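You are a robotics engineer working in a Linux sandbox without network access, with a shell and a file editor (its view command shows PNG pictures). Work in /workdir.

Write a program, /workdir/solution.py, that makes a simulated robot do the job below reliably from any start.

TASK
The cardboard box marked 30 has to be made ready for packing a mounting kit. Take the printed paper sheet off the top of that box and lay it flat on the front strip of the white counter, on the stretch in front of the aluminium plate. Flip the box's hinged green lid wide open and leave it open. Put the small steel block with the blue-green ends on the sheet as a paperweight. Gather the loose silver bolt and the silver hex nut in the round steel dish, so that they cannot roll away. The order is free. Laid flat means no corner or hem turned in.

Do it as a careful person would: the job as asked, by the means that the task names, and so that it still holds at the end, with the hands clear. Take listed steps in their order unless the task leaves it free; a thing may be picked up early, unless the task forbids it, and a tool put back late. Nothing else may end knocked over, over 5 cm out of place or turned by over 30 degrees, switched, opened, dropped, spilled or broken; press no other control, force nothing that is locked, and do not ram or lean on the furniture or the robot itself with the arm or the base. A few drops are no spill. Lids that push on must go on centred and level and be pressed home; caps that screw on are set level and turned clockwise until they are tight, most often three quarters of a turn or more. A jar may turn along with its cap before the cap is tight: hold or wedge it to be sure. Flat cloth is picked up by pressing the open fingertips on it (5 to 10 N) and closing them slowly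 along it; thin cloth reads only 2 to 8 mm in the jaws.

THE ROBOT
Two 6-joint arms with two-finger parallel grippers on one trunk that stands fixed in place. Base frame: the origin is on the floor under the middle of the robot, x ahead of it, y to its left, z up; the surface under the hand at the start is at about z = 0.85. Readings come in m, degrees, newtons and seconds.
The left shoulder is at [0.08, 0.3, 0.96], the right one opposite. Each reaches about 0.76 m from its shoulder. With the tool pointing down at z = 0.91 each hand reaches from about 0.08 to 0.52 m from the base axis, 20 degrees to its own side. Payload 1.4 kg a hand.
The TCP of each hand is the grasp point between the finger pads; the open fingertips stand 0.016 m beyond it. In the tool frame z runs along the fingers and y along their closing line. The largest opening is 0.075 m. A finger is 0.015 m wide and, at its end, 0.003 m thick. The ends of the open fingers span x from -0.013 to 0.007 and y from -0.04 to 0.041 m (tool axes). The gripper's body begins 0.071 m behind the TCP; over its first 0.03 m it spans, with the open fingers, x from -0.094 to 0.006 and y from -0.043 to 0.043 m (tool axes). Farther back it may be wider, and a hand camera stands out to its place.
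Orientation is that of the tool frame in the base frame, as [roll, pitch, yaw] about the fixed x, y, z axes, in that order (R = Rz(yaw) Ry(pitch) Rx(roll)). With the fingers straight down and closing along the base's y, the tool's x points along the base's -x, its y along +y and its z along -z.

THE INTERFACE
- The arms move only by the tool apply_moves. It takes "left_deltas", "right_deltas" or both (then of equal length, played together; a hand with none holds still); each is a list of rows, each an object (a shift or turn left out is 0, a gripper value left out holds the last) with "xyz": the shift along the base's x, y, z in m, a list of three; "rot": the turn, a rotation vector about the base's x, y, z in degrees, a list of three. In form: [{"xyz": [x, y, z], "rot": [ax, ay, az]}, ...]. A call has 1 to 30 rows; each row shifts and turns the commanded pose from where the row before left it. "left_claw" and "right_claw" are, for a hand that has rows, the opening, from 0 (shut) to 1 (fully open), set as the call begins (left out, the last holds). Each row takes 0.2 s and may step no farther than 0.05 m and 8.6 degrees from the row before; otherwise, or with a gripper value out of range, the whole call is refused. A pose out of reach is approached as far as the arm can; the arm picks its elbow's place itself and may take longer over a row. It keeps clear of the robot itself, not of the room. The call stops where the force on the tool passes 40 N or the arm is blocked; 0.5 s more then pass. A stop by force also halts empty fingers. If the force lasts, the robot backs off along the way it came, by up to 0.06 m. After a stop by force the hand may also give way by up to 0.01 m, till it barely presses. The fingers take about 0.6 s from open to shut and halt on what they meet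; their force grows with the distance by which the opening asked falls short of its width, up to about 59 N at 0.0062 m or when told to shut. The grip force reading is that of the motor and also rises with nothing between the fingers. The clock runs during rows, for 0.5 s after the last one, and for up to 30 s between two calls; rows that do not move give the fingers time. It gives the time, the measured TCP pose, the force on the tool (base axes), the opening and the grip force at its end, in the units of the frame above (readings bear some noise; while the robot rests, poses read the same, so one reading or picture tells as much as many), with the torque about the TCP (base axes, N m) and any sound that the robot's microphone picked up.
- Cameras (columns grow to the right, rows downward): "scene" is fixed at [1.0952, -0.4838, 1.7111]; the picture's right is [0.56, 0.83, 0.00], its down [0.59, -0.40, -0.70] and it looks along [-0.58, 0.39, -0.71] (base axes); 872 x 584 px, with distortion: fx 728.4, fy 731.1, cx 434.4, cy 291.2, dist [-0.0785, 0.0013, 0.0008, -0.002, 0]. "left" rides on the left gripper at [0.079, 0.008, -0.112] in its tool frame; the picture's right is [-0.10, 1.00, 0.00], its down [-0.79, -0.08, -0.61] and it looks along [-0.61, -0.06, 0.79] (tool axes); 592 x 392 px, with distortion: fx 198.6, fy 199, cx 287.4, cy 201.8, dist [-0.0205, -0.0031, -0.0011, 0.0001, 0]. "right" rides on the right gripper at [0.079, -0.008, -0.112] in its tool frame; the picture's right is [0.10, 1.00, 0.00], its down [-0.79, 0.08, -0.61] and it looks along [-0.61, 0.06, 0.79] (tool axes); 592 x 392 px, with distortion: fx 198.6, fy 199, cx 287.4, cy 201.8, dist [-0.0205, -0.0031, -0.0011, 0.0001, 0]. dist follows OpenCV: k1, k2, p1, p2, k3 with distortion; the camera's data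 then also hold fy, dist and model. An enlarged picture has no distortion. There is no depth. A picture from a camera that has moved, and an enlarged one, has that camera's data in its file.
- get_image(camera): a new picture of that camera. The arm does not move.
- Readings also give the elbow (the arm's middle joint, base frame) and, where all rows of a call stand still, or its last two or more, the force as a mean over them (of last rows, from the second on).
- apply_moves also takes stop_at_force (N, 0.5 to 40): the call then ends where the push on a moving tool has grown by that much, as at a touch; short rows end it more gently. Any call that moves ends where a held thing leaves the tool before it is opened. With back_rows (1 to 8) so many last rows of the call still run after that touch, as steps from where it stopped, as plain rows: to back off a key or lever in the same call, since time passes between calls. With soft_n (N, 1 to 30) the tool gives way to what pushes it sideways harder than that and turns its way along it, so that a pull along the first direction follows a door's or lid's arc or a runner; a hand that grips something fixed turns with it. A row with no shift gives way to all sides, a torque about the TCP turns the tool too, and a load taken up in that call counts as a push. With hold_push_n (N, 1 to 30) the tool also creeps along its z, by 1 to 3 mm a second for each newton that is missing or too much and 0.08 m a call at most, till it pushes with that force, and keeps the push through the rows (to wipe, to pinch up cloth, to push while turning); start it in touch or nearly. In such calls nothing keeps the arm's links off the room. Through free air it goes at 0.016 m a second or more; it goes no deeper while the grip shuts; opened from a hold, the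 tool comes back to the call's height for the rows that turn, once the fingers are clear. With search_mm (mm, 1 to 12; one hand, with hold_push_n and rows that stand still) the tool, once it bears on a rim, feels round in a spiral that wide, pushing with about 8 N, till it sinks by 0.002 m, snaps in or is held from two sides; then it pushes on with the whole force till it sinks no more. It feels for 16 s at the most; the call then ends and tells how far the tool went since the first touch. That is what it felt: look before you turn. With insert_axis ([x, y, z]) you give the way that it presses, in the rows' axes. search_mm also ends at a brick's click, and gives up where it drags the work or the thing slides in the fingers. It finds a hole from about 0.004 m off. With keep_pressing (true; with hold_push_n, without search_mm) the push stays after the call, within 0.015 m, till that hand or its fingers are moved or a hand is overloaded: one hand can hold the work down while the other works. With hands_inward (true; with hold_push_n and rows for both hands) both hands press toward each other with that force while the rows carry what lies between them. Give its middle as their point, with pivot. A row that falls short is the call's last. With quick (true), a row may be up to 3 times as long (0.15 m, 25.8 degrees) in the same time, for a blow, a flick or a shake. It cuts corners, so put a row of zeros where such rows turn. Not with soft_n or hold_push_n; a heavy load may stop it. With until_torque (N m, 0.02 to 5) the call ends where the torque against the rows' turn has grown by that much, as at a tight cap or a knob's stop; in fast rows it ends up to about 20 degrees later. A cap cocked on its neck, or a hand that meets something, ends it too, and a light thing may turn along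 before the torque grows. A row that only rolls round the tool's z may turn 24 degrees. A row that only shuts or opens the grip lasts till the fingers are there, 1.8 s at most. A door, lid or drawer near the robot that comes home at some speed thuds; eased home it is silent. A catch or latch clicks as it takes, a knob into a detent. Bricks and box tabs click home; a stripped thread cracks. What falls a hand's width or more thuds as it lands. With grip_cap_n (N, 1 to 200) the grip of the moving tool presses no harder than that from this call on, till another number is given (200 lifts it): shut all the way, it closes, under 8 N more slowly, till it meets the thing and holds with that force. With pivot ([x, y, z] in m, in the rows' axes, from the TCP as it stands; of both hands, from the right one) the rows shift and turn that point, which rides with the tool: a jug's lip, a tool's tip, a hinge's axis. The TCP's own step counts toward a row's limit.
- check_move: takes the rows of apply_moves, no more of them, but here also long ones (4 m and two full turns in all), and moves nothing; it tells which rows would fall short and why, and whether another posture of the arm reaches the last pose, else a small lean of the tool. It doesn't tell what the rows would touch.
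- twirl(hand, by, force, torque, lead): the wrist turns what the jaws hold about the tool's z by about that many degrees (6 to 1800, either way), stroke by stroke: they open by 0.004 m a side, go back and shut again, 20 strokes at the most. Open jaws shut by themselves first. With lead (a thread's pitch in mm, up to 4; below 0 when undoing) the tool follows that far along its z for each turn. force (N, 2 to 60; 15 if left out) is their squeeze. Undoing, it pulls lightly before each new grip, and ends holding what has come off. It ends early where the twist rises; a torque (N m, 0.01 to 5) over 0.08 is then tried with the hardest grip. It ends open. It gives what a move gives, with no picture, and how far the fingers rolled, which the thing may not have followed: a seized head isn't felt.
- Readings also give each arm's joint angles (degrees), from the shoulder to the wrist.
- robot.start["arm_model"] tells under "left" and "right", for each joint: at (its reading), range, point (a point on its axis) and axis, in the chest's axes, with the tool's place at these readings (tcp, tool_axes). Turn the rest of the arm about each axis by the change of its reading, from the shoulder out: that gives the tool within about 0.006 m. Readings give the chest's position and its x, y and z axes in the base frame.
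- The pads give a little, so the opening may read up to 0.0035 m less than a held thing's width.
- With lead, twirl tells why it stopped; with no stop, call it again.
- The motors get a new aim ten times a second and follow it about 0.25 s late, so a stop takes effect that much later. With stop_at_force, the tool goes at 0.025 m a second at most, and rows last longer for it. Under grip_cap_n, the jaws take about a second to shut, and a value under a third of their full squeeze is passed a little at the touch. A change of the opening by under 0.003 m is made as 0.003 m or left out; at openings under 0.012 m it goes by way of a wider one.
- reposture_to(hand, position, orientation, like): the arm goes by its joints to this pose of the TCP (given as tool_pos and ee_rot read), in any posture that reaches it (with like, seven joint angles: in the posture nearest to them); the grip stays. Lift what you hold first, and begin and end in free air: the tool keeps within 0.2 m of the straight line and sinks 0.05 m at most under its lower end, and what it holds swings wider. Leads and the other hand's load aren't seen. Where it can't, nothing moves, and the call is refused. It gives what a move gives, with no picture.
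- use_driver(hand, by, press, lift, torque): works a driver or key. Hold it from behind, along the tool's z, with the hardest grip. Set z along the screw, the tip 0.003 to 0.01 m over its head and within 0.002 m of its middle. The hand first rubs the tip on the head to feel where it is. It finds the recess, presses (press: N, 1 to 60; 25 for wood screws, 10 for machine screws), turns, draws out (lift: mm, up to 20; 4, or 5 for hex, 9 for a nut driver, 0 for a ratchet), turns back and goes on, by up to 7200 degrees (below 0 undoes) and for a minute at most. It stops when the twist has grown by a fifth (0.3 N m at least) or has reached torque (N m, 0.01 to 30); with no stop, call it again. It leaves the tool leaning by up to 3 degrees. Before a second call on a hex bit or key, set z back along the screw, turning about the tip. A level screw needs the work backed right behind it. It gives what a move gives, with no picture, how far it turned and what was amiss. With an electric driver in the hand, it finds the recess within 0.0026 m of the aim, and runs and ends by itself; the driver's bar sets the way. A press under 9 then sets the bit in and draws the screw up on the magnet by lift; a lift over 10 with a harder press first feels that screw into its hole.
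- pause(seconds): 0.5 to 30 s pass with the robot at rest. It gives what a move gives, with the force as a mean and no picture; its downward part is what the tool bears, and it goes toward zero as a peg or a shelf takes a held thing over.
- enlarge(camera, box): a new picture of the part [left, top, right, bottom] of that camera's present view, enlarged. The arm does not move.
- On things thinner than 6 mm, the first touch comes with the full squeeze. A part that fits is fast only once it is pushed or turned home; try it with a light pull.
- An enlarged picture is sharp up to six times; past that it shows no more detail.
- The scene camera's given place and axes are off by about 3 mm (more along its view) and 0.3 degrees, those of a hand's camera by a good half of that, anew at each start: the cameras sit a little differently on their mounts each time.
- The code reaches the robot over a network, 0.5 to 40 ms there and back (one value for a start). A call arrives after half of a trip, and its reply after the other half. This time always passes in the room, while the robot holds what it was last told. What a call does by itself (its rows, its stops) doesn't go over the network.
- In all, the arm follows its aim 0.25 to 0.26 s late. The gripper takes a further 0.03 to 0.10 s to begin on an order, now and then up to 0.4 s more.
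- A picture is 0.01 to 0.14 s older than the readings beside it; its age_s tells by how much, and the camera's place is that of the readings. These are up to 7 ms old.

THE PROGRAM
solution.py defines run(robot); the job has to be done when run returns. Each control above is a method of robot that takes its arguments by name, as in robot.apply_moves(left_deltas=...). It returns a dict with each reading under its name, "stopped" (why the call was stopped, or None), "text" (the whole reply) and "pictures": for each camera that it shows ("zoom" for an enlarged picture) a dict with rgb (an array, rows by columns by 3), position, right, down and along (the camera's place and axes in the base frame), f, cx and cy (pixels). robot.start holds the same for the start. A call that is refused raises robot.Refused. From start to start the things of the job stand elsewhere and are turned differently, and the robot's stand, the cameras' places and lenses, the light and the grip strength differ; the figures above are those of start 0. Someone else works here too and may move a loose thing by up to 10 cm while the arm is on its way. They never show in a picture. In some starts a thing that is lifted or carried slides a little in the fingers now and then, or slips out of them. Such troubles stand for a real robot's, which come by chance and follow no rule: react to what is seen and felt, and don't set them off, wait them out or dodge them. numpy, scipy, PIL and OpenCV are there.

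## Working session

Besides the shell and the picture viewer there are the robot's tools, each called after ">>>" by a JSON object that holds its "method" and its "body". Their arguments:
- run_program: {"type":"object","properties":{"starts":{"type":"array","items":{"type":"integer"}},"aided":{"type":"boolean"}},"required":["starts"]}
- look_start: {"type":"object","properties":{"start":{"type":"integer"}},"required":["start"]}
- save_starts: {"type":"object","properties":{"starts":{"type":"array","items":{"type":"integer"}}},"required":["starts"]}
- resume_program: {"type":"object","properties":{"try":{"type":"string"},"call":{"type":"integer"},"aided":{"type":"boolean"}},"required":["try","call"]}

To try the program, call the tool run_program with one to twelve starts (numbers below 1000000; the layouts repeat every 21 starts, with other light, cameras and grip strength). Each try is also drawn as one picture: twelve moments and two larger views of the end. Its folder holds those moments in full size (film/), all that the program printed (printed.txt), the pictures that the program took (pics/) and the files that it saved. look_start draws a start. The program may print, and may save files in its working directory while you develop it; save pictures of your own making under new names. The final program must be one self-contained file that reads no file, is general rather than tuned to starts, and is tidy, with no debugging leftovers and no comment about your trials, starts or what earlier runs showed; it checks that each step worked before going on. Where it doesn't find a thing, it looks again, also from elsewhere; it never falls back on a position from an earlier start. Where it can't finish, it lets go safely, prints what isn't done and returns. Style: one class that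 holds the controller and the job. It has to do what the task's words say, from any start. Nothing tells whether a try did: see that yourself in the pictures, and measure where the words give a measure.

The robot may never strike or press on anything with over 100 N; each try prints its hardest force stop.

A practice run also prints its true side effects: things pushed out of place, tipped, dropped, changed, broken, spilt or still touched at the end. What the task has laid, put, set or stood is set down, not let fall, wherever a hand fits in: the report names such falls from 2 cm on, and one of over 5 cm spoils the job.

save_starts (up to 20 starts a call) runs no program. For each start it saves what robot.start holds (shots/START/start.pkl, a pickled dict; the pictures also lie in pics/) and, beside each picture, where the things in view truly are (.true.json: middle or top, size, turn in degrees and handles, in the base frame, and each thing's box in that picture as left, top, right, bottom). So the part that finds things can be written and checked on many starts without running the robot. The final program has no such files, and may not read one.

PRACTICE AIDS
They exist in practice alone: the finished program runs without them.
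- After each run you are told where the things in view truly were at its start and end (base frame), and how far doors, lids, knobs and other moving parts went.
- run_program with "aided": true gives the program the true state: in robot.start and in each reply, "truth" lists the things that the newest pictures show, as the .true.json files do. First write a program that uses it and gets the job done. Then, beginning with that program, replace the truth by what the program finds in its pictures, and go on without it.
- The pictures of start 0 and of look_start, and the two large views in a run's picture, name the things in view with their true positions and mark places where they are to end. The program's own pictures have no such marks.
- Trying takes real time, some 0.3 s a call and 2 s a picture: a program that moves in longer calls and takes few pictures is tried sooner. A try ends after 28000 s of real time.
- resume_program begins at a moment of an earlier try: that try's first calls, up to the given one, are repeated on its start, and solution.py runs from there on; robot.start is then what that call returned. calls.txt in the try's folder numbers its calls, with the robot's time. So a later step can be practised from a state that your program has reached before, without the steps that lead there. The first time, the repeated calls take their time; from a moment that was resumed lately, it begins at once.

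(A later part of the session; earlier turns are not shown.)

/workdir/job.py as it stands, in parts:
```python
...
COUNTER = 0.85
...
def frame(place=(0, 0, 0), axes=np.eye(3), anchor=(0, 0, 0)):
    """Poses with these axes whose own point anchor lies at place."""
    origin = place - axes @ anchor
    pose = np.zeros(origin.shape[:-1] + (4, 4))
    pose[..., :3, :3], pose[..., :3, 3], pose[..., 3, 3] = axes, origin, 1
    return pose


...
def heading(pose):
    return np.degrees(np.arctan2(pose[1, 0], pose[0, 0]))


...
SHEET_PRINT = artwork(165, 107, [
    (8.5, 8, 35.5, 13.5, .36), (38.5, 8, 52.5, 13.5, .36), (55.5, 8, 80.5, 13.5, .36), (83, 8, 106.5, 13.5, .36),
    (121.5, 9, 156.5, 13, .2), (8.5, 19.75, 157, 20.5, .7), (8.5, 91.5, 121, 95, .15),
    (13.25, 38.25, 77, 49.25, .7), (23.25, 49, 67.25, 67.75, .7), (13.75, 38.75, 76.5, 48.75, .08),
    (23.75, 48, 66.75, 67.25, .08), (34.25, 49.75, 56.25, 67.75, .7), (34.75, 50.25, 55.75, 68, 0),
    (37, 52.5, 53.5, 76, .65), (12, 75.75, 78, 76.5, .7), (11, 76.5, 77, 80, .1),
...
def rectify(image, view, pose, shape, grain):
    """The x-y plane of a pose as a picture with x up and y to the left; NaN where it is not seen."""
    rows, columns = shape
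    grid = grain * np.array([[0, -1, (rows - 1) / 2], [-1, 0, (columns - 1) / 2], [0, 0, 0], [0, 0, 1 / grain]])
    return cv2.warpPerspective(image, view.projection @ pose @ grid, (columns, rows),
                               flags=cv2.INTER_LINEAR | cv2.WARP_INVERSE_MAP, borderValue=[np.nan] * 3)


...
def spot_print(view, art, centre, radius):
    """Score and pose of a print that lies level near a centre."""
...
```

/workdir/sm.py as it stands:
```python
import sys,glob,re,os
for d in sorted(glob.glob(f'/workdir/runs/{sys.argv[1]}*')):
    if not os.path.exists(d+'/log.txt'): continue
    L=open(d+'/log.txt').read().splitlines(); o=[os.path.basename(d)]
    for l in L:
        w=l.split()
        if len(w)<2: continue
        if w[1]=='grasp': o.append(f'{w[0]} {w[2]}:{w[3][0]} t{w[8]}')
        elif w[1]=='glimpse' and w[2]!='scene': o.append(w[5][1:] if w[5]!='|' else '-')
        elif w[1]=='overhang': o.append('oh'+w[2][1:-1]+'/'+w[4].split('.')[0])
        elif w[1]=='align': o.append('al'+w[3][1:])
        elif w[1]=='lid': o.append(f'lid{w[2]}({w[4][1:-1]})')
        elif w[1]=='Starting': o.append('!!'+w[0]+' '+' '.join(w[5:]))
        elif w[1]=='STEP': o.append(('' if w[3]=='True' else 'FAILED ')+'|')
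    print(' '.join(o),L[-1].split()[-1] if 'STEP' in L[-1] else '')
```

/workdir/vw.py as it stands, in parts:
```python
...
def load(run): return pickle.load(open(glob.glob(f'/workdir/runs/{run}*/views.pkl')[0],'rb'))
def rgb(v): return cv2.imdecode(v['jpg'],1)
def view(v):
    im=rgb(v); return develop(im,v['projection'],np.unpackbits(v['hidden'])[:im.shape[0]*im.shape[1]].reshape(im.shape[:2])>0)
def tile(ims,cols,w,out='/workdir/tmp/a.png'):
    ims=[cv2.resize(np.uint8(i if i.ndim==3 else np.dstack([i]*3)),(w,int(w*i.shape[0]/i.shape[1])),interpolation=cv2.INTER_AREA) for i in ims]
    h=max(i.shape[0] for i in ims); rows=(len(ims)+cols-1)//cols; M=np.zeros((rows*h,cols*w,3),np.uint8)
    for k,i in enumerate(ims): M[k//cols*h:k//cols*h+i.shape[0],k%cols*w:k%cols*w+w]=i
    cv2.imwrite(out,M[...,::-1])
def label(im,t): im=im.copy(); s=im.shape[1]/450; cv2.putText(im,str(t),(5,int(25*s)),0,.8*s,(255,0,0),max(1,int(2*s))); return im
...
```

```bash
cd /workdir && python3 sm.py 039 && cat lg.sh vw.py && head -45 runs/039_start48/log.txt | cut -c1-200
```

```text
039_start42 #14 bolt:r t10 .84 .79 .51 .87 | #50 nut:l t25 .22 !!#53 the nut is not where it was. .72 .76 !!#74 no hand can take the nut to its place. .60 .80 .29 !!#94 no hand can take the nut to its place. .70 .94 !!#113 no hand can take the nut to its place. .73 .77 FAILED | al.81 oh-2/0 oh18/-0 oh37/-0 al.64 | al.80 lid0(-0.0) al.76 al.76 lid48(45.6) al.77 lid165(165.0) | #232 block:l t0 .73 .77 | | #269 nut:l t30 #269 nut:l t30 .75 .87 .94 .61 .83 | | | | | | | | | 
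039_start45 #16 bolt:r t0 .82 .92 !!#32 the right hand was stopped (stopped in row 7 (right hand): the held thing left the tool; the commanded pose is now the measured one). #43 bolt:r t11 .81 .89 .51 .80 | #83 nut:r t35 .97 .60 .57 .42 .65 | al.81 oh-2/-1 !!#153 the sheet is not where it was. al.42 oh32/0 al.55 | al.80 lid0(0.1) al.78 al.73 lid48(43.5) al.72 lid165(165.0) | #212 block:l t10 .84 .83 !!#228 the left hand was stopped (stopped in row 5 (left hand): the held thing left the tool; the commanded pose is now the measured one). #234 block:l t10 .84 .82 !!#250 the left hand was stopped (stopped in row 5 (left hand): the held thing left the tool; the commanded pose is now the measured one). #256 block:l t15 .79 .58 !!#261 the block has been moved. #266 block:l t10 .83 .83 | | | | | | 
039_start46 #16 bolt:r t35 .56 !!#19 the bolt has been moved. #24 bolt:r t35 .56 !!#27 the bolt has been moved. #32 bolt:r t35 .56 .59 !!#37 the bolt has been moved. #42 bolt:r t35 .54 !!#45 the bolt has been moved. FAILED | #56 nut:r t35 .76 .68 - !!#74 the nut is not between the fingers. #80 nut:l t20 .82 .93 .56 .89 | al.81 oh-2/-1 oh22/-1 oh35/-1 al.58 | al.80 lid0(0.0) al.77 al.74 lid48(43.8) al.74 lid165(165.0) | #208 block:l t30 .78 .68 | #242 bolt:r t35 #242 bolt:r t35 .59 !!#245 the bolt has been moved. #250 bolt:r t35 #250 bolt:r t35 .55 .57 !!#255 the bolt has been moved. 
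039_start47 #16 bolt:r t30 .66 .90 .54 .63 | #55 nut:r t25 .78 .94 .96 .57 .90 | al.82 oh-2/-1 oh20/-1 oh32/-1 al.60 | al.81 lid0(-0.0) al.79 al.76 lid48(46.5) al.75 lid165(165.0) | #198 block:l t5 - !!#201 the block is not where it was. #210 block:l t5 .78 .81 | | | | | | 
039_start48 .30 .27 .24 .21 .22 .17 .25 .23 .23 .33 .32 .26 .30 .29 .24 !!#45 the box is nowhere to be seen. .20 .20 .23 .22 .23 .18 .27 .25 .21 .33 .33 .26 .30 .29 .24 !!#85 the box is nowhere to be seen. .32 .28 .24 .22 .24 .18 .26 .24 .23 .24 .22 .33 .30 .29 .23 !!#124 the box is nowhere to be seen. .29 .25 .23 .22 .23 .17 .25 .24 .23 .27 .24 .33 .30 .28 .24 !!#164 the box is nowhere to be seen. .29 .25 .23 .23 .23 .18 .24 .23 .24 .24 .19 .33 .30 .29 .24 !!#203 the box is nowhere to be seen. FAILED | .31 .27 .23 .22 .24 .18 .25 .24 .23 .24 .18 .33 .30 .29 .24 !!#243 the box is nowhere to be seen. .21 .21 .23 .22 .25 .18 .26 .23 .24 .22 .33 .30 .29 .24 !!#282 the box is nowhere to be seen. 
039_start49 #16 bolt:r t15 .87 .87 .84 .62 .65 | #58 nut:r t25 .85 .81 .96 .91 .56 .81 | al.81 oh-2/0 oh22/0 oh36/1 al.60 | al.81 lid0(-0.0) al.78 al.73 lid51(46.7) al.72 lid165(165.0) | #193 block:l t15 .83 .78 | | | | | | 
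039_start50 #16 bolt:r t35 .67 .86 .59 .52 | #54 nut:r t5 .90 .96 .53 .91 | al.82 oh-2/0 oh21/-0 oh34/-0 al.56 | al.79 lid0(-0.0) al.71 al.73 lid48(46.1) al.54 lid165(163.8) | #184 block:l t40 .76 .76 .67 | | | | | | 
039_start51 #16 bolt:r t10 .72 .90 .77 .64 .75 | #63 nut:r t10 .85 .98 .95 .69 .96 | al.80 oh0/2 oh23/2 oh35/2 al.50 | al.80 lid0(-0.0) al.73 al.75 lid48(46.7) al.74 lid165(165.0) | #198 block:l t40 .65 .68 .76 .78 | | | | | | 
039_start52 #14 bolt:r t31 .76 .72 .49 .56 .61 | #56 nut:l t15 .88 .96 .59 .83 | al.82 oh-2/-1 oh24/-1 oh35/-1 al.57 | al.81 lid0(-0.0) al.81 al.76 lid48(44.6) al.75 lid165(165.0) | #185 block:l t20 .80 .76 | | | | | | 
039_start53 #16 bolt:r t10 .88 .86 .61 .88 | #57 nut:r t20 .76 .92 .95 .57 .91 | al.81 oh-2/-0 oh23/0 oh36/0 al.64 | al.80 lid0(-0.0) al.76 al.75 lid48(44.4) al.76 lid165(165.0) | #195 block:l t10 .77 .77 !!#212 the left hand was stopped (stopped in row 7 (left hand): the held thing left the tool; the commanded pose is now the measured one). #223 block:l t10 .74 .74 .73 | | | | | | 
#!/bin/bash
# lg.sh run from to [pattern to drop]
awk -v a=$2 -v b=$3 '{n=substr($1,2)+0; if(n>=a&&n<=b)print}' runs/$1*/log.txt | grep -Ev "${4:-^$}" | sed 's/  */ /g'
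import pickle,glob,cv2,numpy as np,sys
from job import *
def load(run): return pickle.load(open(glob.glob(f'/workdir/runs/{run}*/views.pkl')[0],'rb'))
def rgb(v): return cv2.imdecode(v['jpg'],1)
def view(v):
    im=rgb(v); return develop(im,v['projection'],np.unpackbits(v['hidden'])[:im.shape[0]*im.shape[1]].reshape(im.shape[:2])>0)
def tile(ims,cols,w,out='/workdir/tmp/a.png'):
    ims=[cv2.resize(np.uint8(i if i.ndim==3 else np.dstack([i]*3)),(w,int(w*i.shape[0]/i.shape[1])),interpolation=cv2.INTER_AREA) for i in ims]
    h=max(i.shape[0] for i in ims); rows=(len(ims)+cols-1)//cols; M=np.zeros((rows*h,cols*w,3),np.uint8)
    for k,i in enumerate(ims): M[k//cols*h:k//cols*h+i.shape[0],k%cols*w:k%cols*w+w]=i
    cv2.imwrite(out,M[...,::-1])
def label(im,t): im=im.copy(); s=im.shape[1]/450; cv2.putText(im,str(t),(5,int(25*s)),0,.8*s,(255,0,0),max(1,int(2*s))); return im
if __name__=='__main__':
    ims=[]
    for a in sys.argv[3:]:
        run,ns=a.split(':'); V={v['n']:v for v in load(run)}
        ims+=[label(rgb(V[int(n)]),f'{run}#{n}') for n in ns.split(',')]
    tile(ims,int(sys.argv[1]),int(sys.argv[2]))
#1   withdraw l aim [398 303 915] at 395.8 302.7 911.1 rot [-0.  1.  0.] op 75.0 F [-1  0 -2]
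#2   withdraw l aim [398 303 945] at 395.7 303.6 939.5 rot [-0.  1.  0.] op 75.0 F [ 0  0 -3]
#3   travel l aim [270 360 1030] at 270.5 360.3 1030.5 rot [ 0.1  0.3 -0.1] op 75.0 F [2 0 3]
#4   withdraw r aim [397 -301 914] at 393.8 -300.1 908.8 rot [-0.   0.9  0.1] op 75.0 F [ 1  0 -2]
#5   withdraw r aim [397 -301 944] at 394.9 -300.7 938.0 rot [-0.  1. -0.] op 75.0 F [-1  1 -2]
#6   travel r aim [270 -360 1030] at 270.8 -359.6 1030.9 rot [-0.2  0.4  0.2] op 75.0 F [3 0 4]
#7 glimpse scene box 0.19 0.22 [676 -151 917] -177; 0.20 [542 -236 917] -69 | true None
#8 glimpse scene box 0.015 0.21 [676 -151 917] -178; 0.08 [667 -154 917] 93 | true None
#9 glimpse scene box 0.19 0.21 [673 -152 917] -179; 0.19 [544 -239 917] -65 | true None
#10 glimpse scene box 0.015 0.21 [677 -151 917] -178; 0.07 [670 -160 917] 84 | true None
#11 glimpse scene box 0.19 0.43 [650 349 917] -178; 0.18 [491 139 917] -179 | true None
#12 glimpse scene box 0.015 0.38 [651 348 917] -178; 0.14 [648 346 917] -179 | true None
#13 glimpse scene box 0.19 0.32 [460 -700 917] -96; 0.28 [637 -477 917] -83 | true None
#14 glimpse scene box 0.015 0.31 [460 -700 917] -96; 0.15 [451 -691 917] 82 | true None
#15 glimpse scene box 0.015 0.25 [646 -477 917] -84; 0.15 [648 -467 917] -85 | true None
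#16 glimpse scene box 0.19 0.26 [601 667 917] -167; 0.24 [786 638 917] -4 | true None
#17 glimpse scene box 0.015 0.23 [601 667 917] -168; 0.14 [595 654 917] 85 | true None
#18 glimpse scene box 0.015 0.23 [786 637 917] -4; 0.19 [784 629 917] -86 | true None
#19   travel r aim [500 -100 980] at 495.8 -103.3 983.0 rot [ 0.4  0.1 -0.1] op 75.0 F [-4 -3 -3]
#20 glimpse right box 0.13 0.30 [754 -46 917] -7; 0.16 [724 -82 917] 108 | true ('[646 45 886]', -90.0)
#21 glimpse right box 0.015 0.27 [765 -44 917] 178; 0.20 [768 -31 917] 2 | true ('[646 45 886]', -90.0)
#22   travel r aim [500 -300 980] at 501.3 -298.6 975.8 rot [ 0.2  0.4 -0.4] op 75.0 F [5 1 1]
#23 glimpse right box 0.13 0.24 [602 -429 917] 90; 0.18 [740 -186 917] -78 | true ('[646 45 886]', -90.0)
#24 glimpse right box 0.015 0.21 [587 -430 917] 89; 0.11 [591 -439 917] 144 | true ('[646 45 886]', -90.0)
#25   travel r aim [500 -500 980] at 497.7 -498.6 981.9 rot [-0.1 -0.6 -0.5] op 75.0 F [-5  3 -2]
#26 glimpse right box 0.13 0.22 [745 -619 917] 176; 0.18 [521 -539 917] 178 | true ('[646 45 886]', -90.0)
#27 glimpse right box 0.015 0.17 [746 -618 917] 178; 0.06 [729 -632 917] -95 | true ('[646 45 886]', -90.0)
#28   withdraw r aim [500 -500 1010] at 497.8 -498.5 1012.0 rot [-0.1 -0.6 -0.5] op 75.0 F [-5  4 -4]
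#29   withdraw r aim [500 -500 1040] at 497.6 -498.2 1041.3 rot [-0.1 -0.5 -0.5] op 75.0 F [-12   5  -7]
#30   travel r aim [270 -360 1030] at 270.0 -360.8 1030.7 rot [ 0.2 -0.4 -0.2] op 75.0 F [ 2 -2  2]
#31   travel l aim [500 100 980] at 498.8 100.5 981.2 rot [-0.3 -0.3  0. ] op 75.0 F [-9  4 -3]
#32 glimpse left box 0.13 0.25 [652 101 917] -175; 0.24 [561 56 917] -177 | true ('[646 45 886]', -90.0)
#33 glimpse left box 0.015 0.23 [654 101 917] -176; 0.11 [655 105 917] 101 | true ('[646 45 886]', -90.0)
#34 glimpse left box 0.015 0.23 [562 56 917] -177; 0.13 [549 71 917] -2 | true ('[646 45 886]', -90.0)
#35   travel l aim [500 300 980] at 499.6 300.2 974.9 rot [-0.1  0.1  0.4] op 75.0 F [6 0 2]
#36 glimpse left box 0.13 0.33 [785 335 917] 177; 0.21 [779 376 917] 178 | true ('[646 45 886]', -90.0)
#37 glimpse left box 0.015 0.32 [784 335 917] 178; 0.21 [777 350 917] 178 | true ('[646 45 886]', -90.0)
#38 glimpse left box 0.015 0.26 [784 360 917] 179; 0.20 [777 376 917] 178 | true ('[646 45 886]', -90.0)
#39   travel l aim [500 500 980] at 498.5 498.6 980.6 rot [-0.  -0.5  0.5] op 75.0 F [-5 -2 -2]
#40 glimpse left box 0.13 0.30 [564 436 917] 179; 0.24 [749 381 917] 175 | true ('[646 45 886]', -90.0)
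#41 glimpse left box 0.015 0.29 [565 435 917] 179; 0.14 [560 432 917] 180 | true ('[646 45 886]', -90.0)
#42 glimpse left box 0.015 0.24 [748 381 917] 174; 0.21 [756 379 917] -9 | true ('[646 45 886]', -90.0)
#43   withdraw l aim [500 500 1010] at 498.8 498.4 1012.2 rot [ 0.  -0.6  0.4] op 75.0 F [-6 -3 -5]
#44   withdraw l aim [500 500 1040] at 498.6 497.8 1040.9 rot [ 0.  -0.6  0.4] op 75.0 F [-10  -5  -6]
#45   travel l aim [270 360 1030] at 269.4 358.7 1030.2 rot [-0.1 -0.3  0. ] op 75.0 F [2 2 2]
```

```bash
cd /workdir && python3 vw.py 3 430 039_start48:7,9,20,32,33,34
```

```text
(no output)
```

View /workdir/tmp/a.png

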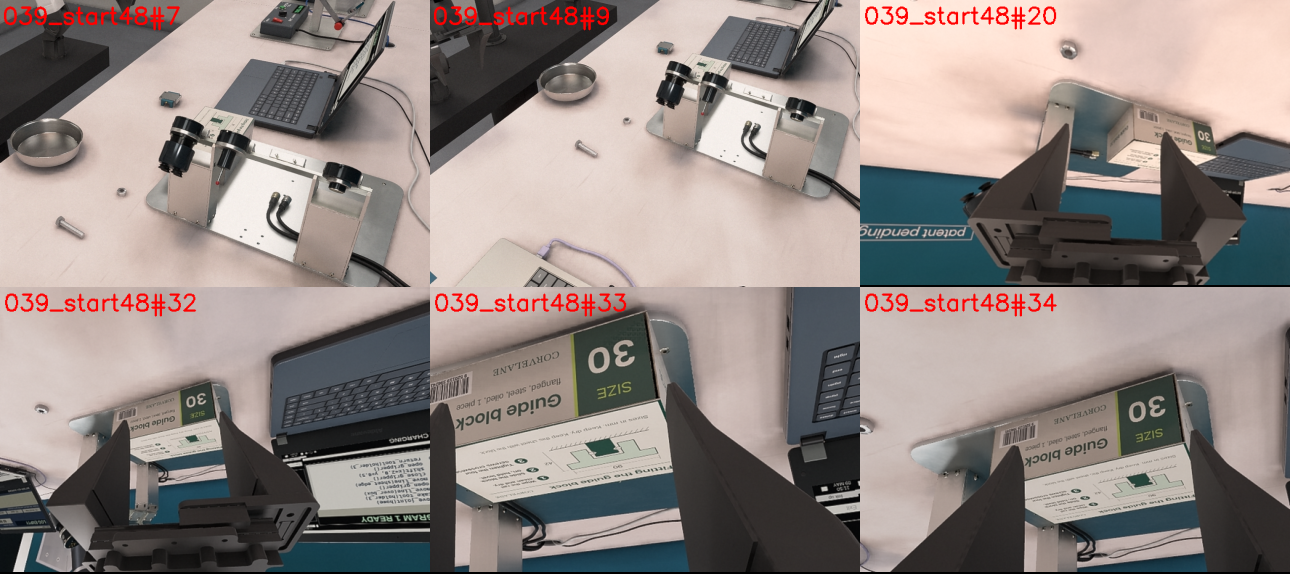

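View /workdir/runs/039_start48/film/00_0s.png

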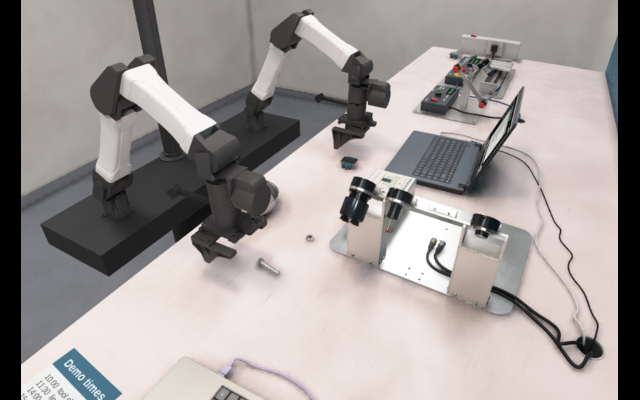

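```bash
cd /workdir && ./lg.sh 039_start46 10 50 'withdraw|travel' | cut -c1-170; python3 vw.py 4 330 039_start46:18,26,34,36
```

```text
#10 glimpse scene dish 0.015 0.48 [450 -19 892] 0 | true ('[411 -57 871]', -135.0)
#11 glimpse scene dish 0.19 0.60 [417 -53 892] 0 | true ('[411 -57 871]', -135.0)
#12 glimpse scene dish 0.015 0.57 [417 -53 892] 0 | true ('[411 -57 871]', -135.0)
#13 glimpse scene bolt 0.19 0.53 [706 250 850] 5; 0.49 [711 355 850] -85; 0.45 [426 109 850] 25 | true ('[582 -58 859]', 21.0)
#14 glimpse scene bolt 0.19 0.80 [585 -52 850] -160; 0.49 [427 104 850] 40; 0.47 [636 -144 850] 170 | true ('[582 -58 859]', 21.0)
#15 glimpse scene bolt 0.19 0.59 [703 565 850] -75; 0.52 [540 427 850] 50; 0.45 [574 403 850] 50 | true ('[582 -58 859]', 21.0)
#16 glimpse scene bolt 0.015 0.88 [586 -52 850] -155 | true ('[582 -58 859]', 21.0)
#16 grasp bolt right [580 -55 866] tilt 35 lean 0 yaw -155 cost 36
#18 straddle r aim [580 -55 903] at 579.0 -57.2 910.8 rot [ 0.6 -0.5 0.1] op 40.0 F [2 0 2]
#19 glimpse right bolt 0.04 0.56 [613 -54 850] -80; 0.55 [572 -69 850] -160; 0.48 [609 -17 850] 95 | true ('[582 -58 859]', 21.0)
#19 Starting a step afresh: the bolt has been moved.
#23 glimpse scene dish 0.11 0.62 [417 -53 892] 0 | true ('[411 -57 871]', -135.0)
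#24 glimpse scene bolt 0.03 0.90 [586 -52 850] -155; 0.30 [643 -80 850] 55 | true ('[582 -58 859]', 21.0)
#24 grasp bolt right [580 -55 866] tilt 35 lean 0 yaw -155 cost 36
#26 straddle r aim [580 -55 903] at 577.4 -56.9 913.5 rot [ 0.2 -0.1 0.1] op 40.0 F [0 0 2]
#27 glimpse right bolt 0.04 0.56 [612 -52 850] -85; 0.55 [571 -70 850] -155 | true ('[582 -58 859]', 21.0)
#27 Starting a step afresh: the bolt has been moved.
#31 glimpse scene dish 0.11 0.62 [417 -53 892] 0 | true ('[411 -57 871]', -135.0)
#32 glimpse scene bolt 0.03 0.88 [586 -52 850] -155; 0.25 [642 -80 850] 55 | true ('[582 -58 859]', 21.0)
#32 grasp bolt right [580 -55 866] tilt 35 lean 0 yaw -155 cost 36
#34 straddle r aim [580 -55 903] at 578.7 -55.7 914.5 rot [ 0.5 -0.4 0.1] op 40.0 F [0 0 1]
#35 glimpse right bolt 0.04 0.56 [570 -70 850] -155; 0.56 [612 -52 850] -85; 0.51 [610 -17 850] 95 | true ('[582 -58 859]', 21.0)
#36 straddle r aim [564 -73 903] at 560.5 -70.8 898.4 rot [-0.3 1. -0.1] op 40.0 F [7 3 0]
#37 glimpse right bolt 0.04 0.59 [606 -53 850] 95 | true ('[582 -58 859]', 21.0)
#37 Starting a step afresh: the bolt has been moved.
#41 glimpse scene dish 0.11 0.62 [417 -53 892] 0 | true ('[411 -57 871]', -135.0)
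#42 glimpse scene bolt 0.03 0.88 [586 -52 850] -155 | true ('[582 -58 859]', 21.0)
#42 grasp bolt right [580 -55 866] tilt 35 lean 0 yaw -155 cost 36
#44 straddle r aim [580 -55 903] at 578.7 -54.8 909.9 rot [ 0.5 -0.2 0.2] op 40.0 F [1 2 2]
#45 glimpse right bolt 0.04 0.54 [614 -54 850] -80; 0.53 [571 -70 850] -155 | true ('[582 -58 859]', 21.0)
#45 Starting a step afresh: the bolt has been moved.
#49 glimpse scene dish 0.11 0.62 [417 -53 892] 0 | true ('[411 -57 871]', -135.0)
#50 glimpse scene bolt 0.03 0.88 [586 -52 850] -155; 0.31 [644 -78 850] 55 | true ('[582 -58 859]', 21.0)
#50 STEP bolt False t=87 real=187Traceback (most recent call last):
  File "/workdir/vw.py", line 17, in <module>
    ims+=[label(rgb(V[int(n)]),f'{run}#{n}') for n in ns.split(',')]
                    ~^^^^^^^^
KeyError: 18
```

View /workdir/tmp/a.png

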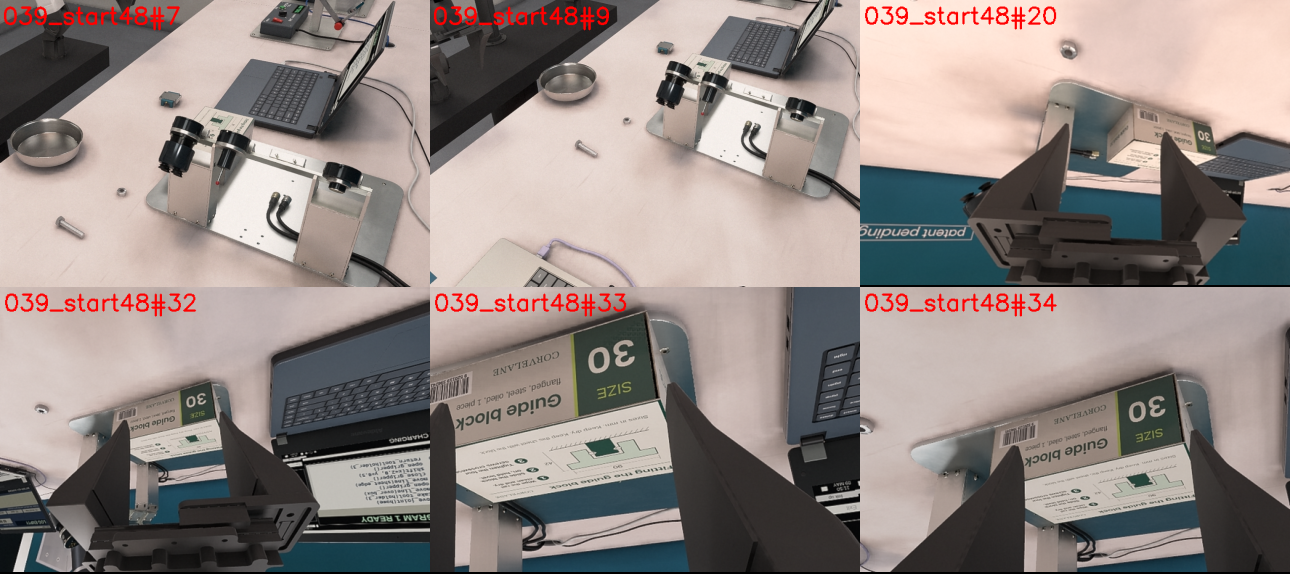

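```bash
cd /workdir && python3 - <<'EOF'
from vw import *
V={v['n']:v for v in load('039_start46')}
ims=[]
for n in (19,37):
    v=V[n]; w=view(v); lv=frame([*v['centre'][:2],COUNTER+.007])
    ims+=[label(rgb(v),n), np.nan_to_num(w.edges)*255, np.nan_to_num(rectify(np.float32(rgb(v)),w,lv,(260,390),.0005))]
tile(ims,3,430)
EOF
```

```text
(no output)
```

View /workdir/tmp/a.png

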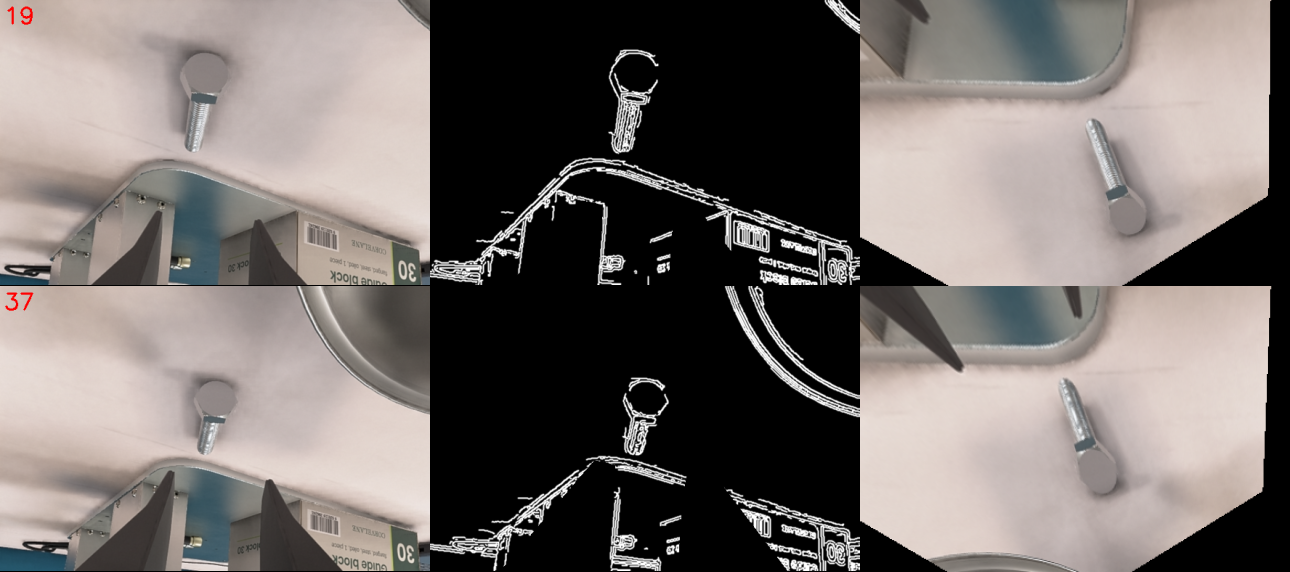

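```bash
cd /workdir && ./lg.sh 039_start42 46 135 'withdraw|travel' | cut -c1-190 | head -90
```

```text
#46 glimpse scene nut 0.19 0.90 [504 22 850] 0; 0.62 [660 234 850] 0; 0.41 [413 264 850] 0 | true ('[509 24 854]', 159.0)
#47 glimpse scene nut 0.19 0.96 [504 23 850] 0; 0.50 [554 -309 850] 0; 0.45 [606 -247 850] 0 | true ('[509 24 854]', 159.0)
#48 glimpse scene nut 0.19 0.47 [651 511 850] 0; 0.47 [410 265 850] 0; 0.40 [644 539 850] 0 | true ('[509 24 854]', 159.0)
#49 glimpse scene nut 0.015 0.93 [504 23 850] 0 | true ('[509 24 854]', 159.0)
#50 glimpse scene nut 0.015 0.96 [505 23 850] 0 | true ('[509 24 854]', 159.0)
#50 grasp nut left [501 26 867] tilt 25 lean 0 yaw 150 cost 47
#52 straddle l aim [501 26 895] at 501.8 26.7 898.9 rot [-0.3 -0.3 0.2] op 44.9 F [-5 3 -1]
#53 glimpse left nut 0.04 0.22 [545 56 850] 0 | true ('[556 51 854]', 164.0)
#53 Starting a step afresh: the nut is not where it was.
#57 glimpse scene dish 0.11 0.57 [347 -149 892] 0 | true ('[351 -146 871]', -12.0)
#58 glimpse scene nut 0.19 0.56 [659 234 850] 0; 0.46 [438 273 850] 0; 0.42 [413 264 850] 0 | true ('[556 51 854]', 164.0)
#59 glimpse scene nut 0.19 0.58 [554 -309 850] 0; 0.44 [606 -247 850] 0; 0.40 [648 -309 850] 0 | true ('[556 51 854]', 164.0)
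#60 glimpse scene nut 0.19 0.45 [650 511 850] 0; 0.40 [411 265 850] 0; 0.39 [644 541 850] 0 | true ('[556 51 854]', 164.0)
#61 glimpse scene nut 0.015 0.24 [554 -302 850] 0 | true ('[556 51 854]', 164.0)
#62 glimpse scene nut 0.015 0.35 [435 272 850] 0 | true ('[556 51 854]', 164.0)
#63 glimpse scene nut 0.015 0.31 [414 265 850] 0 | true ('[556 51 854]', 164.0)
#64 glimpse scene nut 0.19 0.58 [554 -308 850] 0; 0.53 [644 -253 850] 0; 0.42 [608 -247 850] 0 | true ('[556 51 854]', 164.0)
#65 glimpse scene nut 0.19 0.58 [524 833 850] 0; 0.53 [650 545 850] 0; 0.48 [506 738 850] 0 | true ('[556 51 854]', 164.0)
#66 glimpse scene nut 0.015 | true ('[556 51 854]', 164.0)
#67 glimpse scene nut 0.015 0.39 [555 -306 850] 0 | true ('[556 51 854]', 164.0)
#68 glimpse scene nut 0.015 0.36 [510 738 850] 0 | true ('[556 51 854]', 164.0)
#70 glimpse right nut 0.13 0.72 [566 57 850] 0; 0.46 [599 -132 850] 0; 0.25 [600 49 850] 0 | true ('[556 51 854]', 164.0)
#71 glimpse right nut 0.015 0.76 [573 65 850] 0 | true ('[556 51 854]', 164.0)
#74 Starting a step afresh: no hand can take the nut to its place.
#75 glimpse scene dish 0.11 0.57 [347 -149 892] 0 | true ('[351 -146 871]', -12.0)
#76 glimpse scene nut 0.03 | true ('[556 51 854]', 164.0)
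#77 glimpse scene nut 0.19 0.62 [660 234 850] 0; 0.41 [413 264 850] 0; 0.39 [402 304 850] 0 | true ('[556 51 854]', 164.0)
#78 glimpse scene nut 0.19 0.51 [555 -307 850] 0; 0.45 [606 -247 850] 0; 0.42 [648 -307 850] 0 | true ('[556 51 854]', 164.0)
#79 glimpse scene nut 0.19 0.50 [651 511 850] 0; 0.46 [410 265 850] 0; 0.44 [644 539 850] 0 | true ('[556 51 854]', 164.0)
#80 glimpse scene nut 0.015 0.33 [553 -302 850] 0 | true ('[556 51 854]', 164.0)
#81 glimpse scene nut 0.015 0.25 [659 232 850] 0 | true ('[556 51 854]', 164.0)
#82 glimpse scene nut 0.015 0.31 [414 265 850] 0 | true ('[556 51 854]', 164.0)
#83 glimpse scene nut 0.19 0.56 [554 -308 850] 0; 0.53 [644 -253 850] 0; 0.43 [516 -554 850] 0 | true ('[556 51 854]', 164.0)
#84 glimpse scene nut 0.19 0.57 [524 833 850] 0; 0.54 [650 545 850] 0; 0.47 [507 738 850] 0 | true ('[556 51 854]', 164.0)
#85 glimpse scene nut 0.015 | true ('[556 51 854]', 164.0)
#86 glimpse scene nut 0.015 0.38 [553 -304 850] 0 | true ('[556 51 854]', 164.0)
#87 glimpse scene nut 0.015 0.35 [509 738 850] 0 | true ('[556 51 854]', 164.0)
#89 glimpse right nut 0.13 0.60 [567 60 850] 0; 0.47 [599 45 850] 0; 0.38 [596 -111 850] 0 | true ('[556 51 854]', 164.0)
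#90 glimpse right nut 0.015 0.80 [571 66 850] 0 | true ('[556 51 854]', 164.0)
#91 glimpse right nut 0.015 0.29 [600 45 850] 0 | true ('[556 51 854]', 164.0)
#94 Starting a step afresh: no hand can take the nut to its place.
#95 glimpse scene dish 0.11 0.56 [347 -149 892] 0 | true ('[351 -146 871]', -12.0)
#96 glimpse scene nut 0.03 | true ('[556 51 854]', 164.0)
#97 glimpse scene nut 0.19 0.62 [660 234 850] 0; 0.42 [438 273 850] 0; 0.42 [413 264 850] 0 | true ('[556 51 854]', 164.0)
#98 glimpse scene nut 0.19 0.57 [555 -307 850] 0; 0.44 [606 -247 850] 0; 0.41 [647 -309 850] 0 | true ('[556 51 854]', 164.0)
#99 glimpse scene nut 0.19 0.54 [651 511 850] 0; 0.46 [410 265 850] 0; 0.44 [644 541 850] 0 | true ('[556 51 854]', 164.0)
#100 glimpse scene nut 0.015 0.29 [554 -301 850] 0 | true ('[556 51 854]', 164.0)
#101 glimpse scene nut 0.015 0.24 [659 231 850] 0 | true ('[556 51 854]', 164.0)
#102 glimpse scene nut 0.015 0.32 [414 265 850] 0 | true ('[556 51 854]', 164.0)
#103 glimpse scene nut 0.19 0.57 [554 -308 850] 0; 0.51 [644 -253 850] 0; 0.43 [608 -247 850] 0 | true ('[556 51 854]', 164.0)
#104 glimpse scene nut 0.19 0.59 [524 833 850] 0; 0.54 [650 543 850] 0; 0.47 [509 737 850] 0 | true ('[556 51 854]', 164.0)
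#105 glimpse scene nut 0.015 | true ('[556 51 854]', 164.0)
#106 glimpse scene nut 0.015 0.44 [554 -303 850] 0 | true ('[556 51 854]', 164.0)
#107 glimpse scene nut 0.015 0.34 [509 739 850] 0 | true ('[556 51 854]', 164.0)
#109 glimpse right nut 0.13 0.70 [566 60 850] 0; 0.38 [599 -108 850] 0; 0.37 [599 -48 850] 0 | true ('[556 51 854]', 164.0)
#110 glimpse right nut 0.015 0.94 [567 61 850] 0 | true ('[556 51 854]', 164.0)
#113 Starting a step afresh: no hand can take the nut to its place.
#114 glimpse scene dish 0.11 0.56 [347 -149 892] 0 | true ('[351 -146 871]', -12.0)
#115 glimpse scene nut 0.03 | true ('[556 51 854]', 164.0)
#116 glimpse scene nut 0.19 0.58 [660 232 850] 0; 0.42 [411 264 850] 0; 0.38 [438 273 850] 0 | true ('[556 51 854]', 164.0)
#117 glimpse scene nut 0.19 0.53 [555 -307 850] 0; 0.44 [606 -247 850] 0; 0.41 [648 -309 850] 0 | true ('[556 51 854]', 164.0)
#118 glimpse scene nut 0.19 0.49 [651 511 850] 0; 0.47 [410 265 850] 0; 0.40 [644 538 850] 0 | true ('[556 51 854]', 164.0)
#119 glimpse scene nut 0.015 0.39 [554 -301 850] 0 | true ('[556 51 854]', 164.0)
#120 glimpse scene nut 0.015 0.32 [414 265 850] 0 | true ('[556 51 854]', 164.0)
#121 glimpse scene nut 0.015 0.24 [659 231 850] 0 | true ('[556 51 854]', 164.0)
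#122 glimpse scene nut 0.19 0.62 [554 -308 850] 0; 0.51 [644 -253 850] 0; 0.43 [608 -247 850] 0 | true ('[556 51 854]', 164.0)
#123 glimpse scene nut 0.19 0.55 [524 833 850] 0; 0.53 [650 545 850] 0; 0.48 [509 737 850] 0 | true ('[556 51 854]', 164.0)
#124 glimpse scene nut 0.015 0.36 [554 -302 850] 0 | true ('[556 51 854]', 164.0)
#125 glimpse scene nut 0.015 | true ('[556 51 854]', 164.0)
#126 glimpse scene nut 0.015 0.35 [510 739 850] 0 | true ('[556 51 854]', 164.0)
#128 glimpse right nut 0.13 0.73 [566 58 850] 0; 0.39 [597 -131 850] 0; 0.30 [600 -101 850] 0 | true ('[556 51 854]', 164.0)
#129 glimpse right nut 0.015 0.77 [571 65 850] 0 | true ('[556 51 854]', 164.0)
#132 STEP nut False t=128 real=345
#133 glimpse scene sheet 0.11 0.88 [641 44 918] 0; 0.36 [609 19 851] -1 | true ('[645 45 918]', None)
#134 glimpse scene block 0.19 0.52 [423 288 850] 100 | true ('[428 288 859]', -81.0)
#135 glimpse scene block 0.19 0.20 [656 -325 850] 152 | true ('[428 288 859]', -81.0)
```

```bash
cd /workdir && ./lg.sh 039_start45 27 45 'glimpse scene.*0.19' | cut -c1-150; echo ...; ./lg.sh 039_start45 135 162 | cut -c1-150; echo ...;  ./lg.sh 039_start45 222 236 | cut -c1-150
```

```text
#27 touch r aim [517 -196 850] at 518.5 -195.2 863.7 rot [ 0.1 -1. -0.4] op 40.1 F [3 0 7]
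#28 glimpse right bolt 0.03 0.92 [521 -196 850] -80 | true ('[521 -194 859]', 98.0)
#29 pick r aim [517 -196 849] at 515.8 -195.1 865.2 rot [ 0.2 -0.3 -0.1] op 20.1 F [2 0 6]
#30 grip r aim [517 -196 849] at 513.0 -194.7 864.5 rot [ 0.3 -0. -0.1] op 8.5 F [ 1 -1 6]
#31 pick r aim [517 -196 889] at 513.2 -194.9 882.0 rot [ 0.1 0.7 -0.1] op 8.5 F [-3 -1 -1]
#32 travel r aim [467 -200 933] at 467.1 -199.7 933.0 rot [0. 0. 0.] op 0.0 F [1 0 0]
#32 Starting a step afresh: the right hand was stopped (stopped in row 7 (right hand): the held thing left the tool; the commanded pose is now the mea
#33 grip r aim [467 -200 933] at 467.2 -199.9 933.1 rot [-0. 0. -0.1] op 15.0 F [1 0 0]
#34 withdraw r aim [467 -200 963] at 465.6 -200.2 958.6 rot [-0.1 0.5 -0.1] op 15.0 F [-4 -1 -3]
#35 withdraw r aim [467 -200 993] at 466.0 -199.8 995.1 rot [ 0.1 -0.3 -0. ] op 15.0 F [-6 -1 -1]
#37 travel r aim [270 -360 1030] at 269.8 -359.9 1030.7 rot [ 0.1 -0.1 -0.2] op 15.0 F [2 0 2]
#38 glimpse scene dish 0.11 0.60 [352 -212 892] 0 | true ('[355 -207 871]', -71.0)
#39 glimpse scene bolt 0.03 0.35 [541 -166 850] 115 | true ('[535 -140 856]', 119.0)
#43 glimpse scene bolt 0.015 0.93 [530 -144 850] -60 | true ('[535 -140 856]', 119.0)
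#43 grasp bolt right [528 -146 870] tilt 11 lean -10 yaw -59 cost 30
#45 travel r aim [528 -146 940] at 525.3 -147.6 942.2 rot [-0.3 0. -0.5] op 40.1 F [-4 -2 -1]
...
#135 stroke l aim [598 46 907] at 597.0 46.3 910.9 rot [-0.3 -0.6 0.3] op 68.0 F [-6 4 1]
#136 touch l aim [597 46 903] at 596.4 46.3 907.2 rot [-0.2 -0.3 0.3] op 68.0 F [-3 1 1]
#137 touch l aim [597 46 899] at 596.9 45.6 906.2 rot [-0.3 -0.5 0.3] op 68.0 F [0 0 2]
#138 touch l aim [596 46 895] at 597.2 45.5 903.1 rot [-0.5 -0.6 0.3] op 68.0 F [-1 0 2]
#139 touch l aim [596 46 891] at 597.7 45.1 901.5 rot [-0.7 -1. 0.3] op 68.0 F [ 0 -1 2]
#140 touch l aim [595 47 887] at 598.2 44.1 901.0 rot [-1.1 -1.5 0.3] op 68.0 F [-2 1 3]
#141 touch l aim [594 47 883] at 599.3 43.3 900.8 rot [-1.5 -2.1 0.3] op 68.0 F [0 0 3]
#142 press l aim [594 47 883] at 599.2 43.2 900.8 rot [-1.5 -2.1 0.3] op 68.0 F [-1 0 3]
#143 stroke l aim [589 47 883] at 598.1 41.9 900.5 rot [-1.9 -3.1 0.1] op 68.3 F [ 2 -1 2]
#144 stroke l aim [584 47 883] at 595.0 43.4 899.9 rot [-1.9 -3.4 0.4] op 68.3 F [ 4 -2 1]
#145 stroke l aim [579 47 883] at 590.6 44.4 900.0 rot [-1.8 -3.6 0.5] op 68.3 F [ 5 -3 1]
#146 stroke l aim [574 47 883] at 586.1 44.9 900.3 rot [-1.4 -3.5 0.5] op 68.3 F [ 8 -4 0]
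#147 stroke l aim [569 47 883] at 580.3 45.0 899.9 rot [-1.2 -3.5 0.4] op 68.3 F [ 5 -2 1]
#148 stroke l aim [564 47 883] at 575.4 45.3 899.9 rot [-1.2 -3.5 0.4] op 68.3 F [ 5 -3 1]
#149 ease_off l aim [575 45 905] at 576.3 47.1 902.6 rot [ 0.6 -0.9 0.3] op 68.0 F [ 0 0 -2]
#150 ease_off l aim [575 45 927] at 573.1 47.7 916.4 rot [1.2 0.5 0.1] op 68.0 F [ 0 0 -4]
#151 stroke l aim [536 48 957] at 534.9 49.9 945.9 rot [ 0.8 0.9 -0.3] op 68.0 F [ 0 2 -4]
#152 slide_sheet l aim [530 43 979] at 528.9 45.8 980.7 rot [ 0.2 -0.4 0.2] op 68.0 F [-7 7 -3]
#153 Starting a step afresh: the sheet is not where it was.
#154 withdraw l aim [530 43 1009] at 529.3 46.4 1006.8 rot [0.5 0.1 0.4] op 68.0 F [-5 4 -4]
#155 withdraw l aim [530 43 1039] at 528.9 46.3 1039.9 rot [ 0.3 -0.2 0.3] op 68.0 F [-7 6 -4]
#156 travel l aim [270 360 1030] at 273.3 361.1 1029.2 rot [ 0.4 -0.6 -0.1] op 68.0 F [1 0 2]
#157 glimpse scene sheet 0.11 0.89 [619 44 918] 1; 0.39 [589 24 851] 0 | true ('[624 47 918]', None)
#158 glimpse scene block 0.03 0.65 [372 213 850] 136 | true ('[378 216 859]', -42.0)
#159 travel l aim [543 44 979] at 536.5 46.5 979.6 rot [0.3 0.5 1. ] op 75.1 F [-5 5 -1]
#160 align left 0.42 dz [-1] [-4. -3.5 0.1] box [661 37] -2.7 | true ('[646 45]', 0.0) -0.0
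#161 overhang [32] yaw 0.0 ('[624 47 918]', 1.0) [646 45 886]
#162 grip_sheet l aim [528 48 925] at 526.3 48.5 929.4 rot [-0.4 0.5 0.9] op 75.1 F [1 0 2]
...
#222 glimpse left block 0.03 0.83 [378 218 850] 136 | true ('[378 216 859]', -42.0)
#223 pick l aim [376 219 856] at 371.0 214.3 866.0 rot [-0.6 0.7 0.5] op 57.1 F [-1 0 6]
#224 pick l aim [371 214 871] at 365.9 213.5 866.8 rot [0.2 1.1 0.2] op 57.1 F [-1 1 -2]
#225 pick l aim [375 215 874] at 369.0 213.8 872.0 rot [0.2 0.9 0.3] op 57.1 F [-2 0 -2]
#226 pick l aim [377 215 875] at 371.7 213.4 874.3 rot [-0. 0.6 0.3] op 57.1 F [-3 1 -1]
#227 grip l aim [377 215 875] at 372.1 213.5 874.4 rot [0.1 0.5 0.3] op 46.2 F [-2 0 1]
#228 pick l aim [371 214 903] at 370.7 213.9 903.2 rot [0. 0. 0.] op 0.0 F [0 0 0]
#228 Starting a step afresh: the left hand was stopped (stopped in row 5 (left hand): the held thing left the tool; the commanded pose is now the meas
#229 grip l aim [371 214 903] at 370.6 213.7 903.2 rot [ 0. -0. -0.1] op 15.0 F [0 0 0]
#230 withdraw l aim [371 214 933] at 368.8 214.7 928.0 rot [ 0.3 0.8 -0. ] op 15.0 F [ 1 0 -2]
#231 withdraw l aim [371 214 963] at 370.3 214.2 958.0 rot [ 0.3 0.7 -0. ] op 15.0 F [-1 0 -2]
#232 travel l aim [270 360 1030] at 271.8 360.1 1030.8 rot [ 0.2 -0.1 -0.5] op 15.0 F [ 2 -2 2]
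#233 glimpse scene sheet 0.11 0.89 [417 12 851] 3; 0.50 [459 35 918] 4 | true ('[422 15 850]', None)
#234 glimpse scene block 0.03 0.64 [363 207 850] 140 | true ('[369 210 859]', -40.0)
#234 grasp block left [362 209 867] tilt 10 lean 0 yaw 140 cost 18
#235 travel l aim [362 209 937] at 357.9 211.2 935.5 rot [0.3 0.3 1.1] op 75.1 F [-1 1 0]
#236 straddle l aim [362 209 906] at 360.7 209.5 909.0 rot [ 0. -0.4 1. ] op 75.1 F [0 0 2]
```

```bash
cd /workdir && ./lg.sh 039_start45 126 134 | cut -c1-150; python3 - <<'EOF'
from vw import *
V={v['n']:v for v in load('039_start45')}
ims=[]
for n in [k for k in V if 128<=k<=161 and V[k]['camera']!='scene' and 'overhang' in V[k]['who']]:
    v=V[n]; w=view(v); c=v['things']['sheet'][:3,3]
    s,p=spot_print(w,SHEET_PRINT,c,0.04); print(n,s,p[:3,3],heading(p))
    ims+=[label(rgb(v),n), np.nan_to_num(rectify(np.float32(rgb(v)),w,frame(c),(200,300),.001))]
tile(ims,4,330)
EOF
```

```text
#126 glimpse scene block 0.19 | true ('[378 216 859]', -42.0)
#127 glimpse scene block 0.19 0.47 [373 213 850] 136 | true ('[378 216 859]', -42.0)
#128 glimpse scene block 0.015 0.65 [372 213 850] 140 | true ('[378 216 859]', -42.0)
#129 glimpse scene block 0.015 0.65 [372 213 850] 136 | true ('[378 216 859]', -42.0)
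#130 travel l aim [530 43 979] at 526.7 45.8 978.9 rot [-0.1 0.4 0.2] op 75.1 F [-7 7 -2]
#131 align left 0.81 dz [9] [-2.4 -1.4 0. ] box [653 38] -1.8 | true ('[646 45]', 0.0) -0.0
#132 overhang [-2] yaw -1.9 ('[645 45 918]', 1.0) [646 45 886]
#133 stroke l aim [541 48 917] at 542.4 47.5 922.2 rot [-0.5 -0.2 0.2] op 68.0 F [0 0 2]
#134 stroke l aim [578 47 915] at 576.3 46.8 917.6 rot [-0.3 -0.5 0.3] op 68.0 F [-6 3 0]
132 0.8434767 [0.65328434 0.03897553 0.918     ] -1.8735782443192863
153 0.42512843 [0.62019364 0.04786545 0.918     ] -1.1188795218080732
161 0.81707126 [0.62701658 0.04359362 0.918     ] 0.005000389736926826
```

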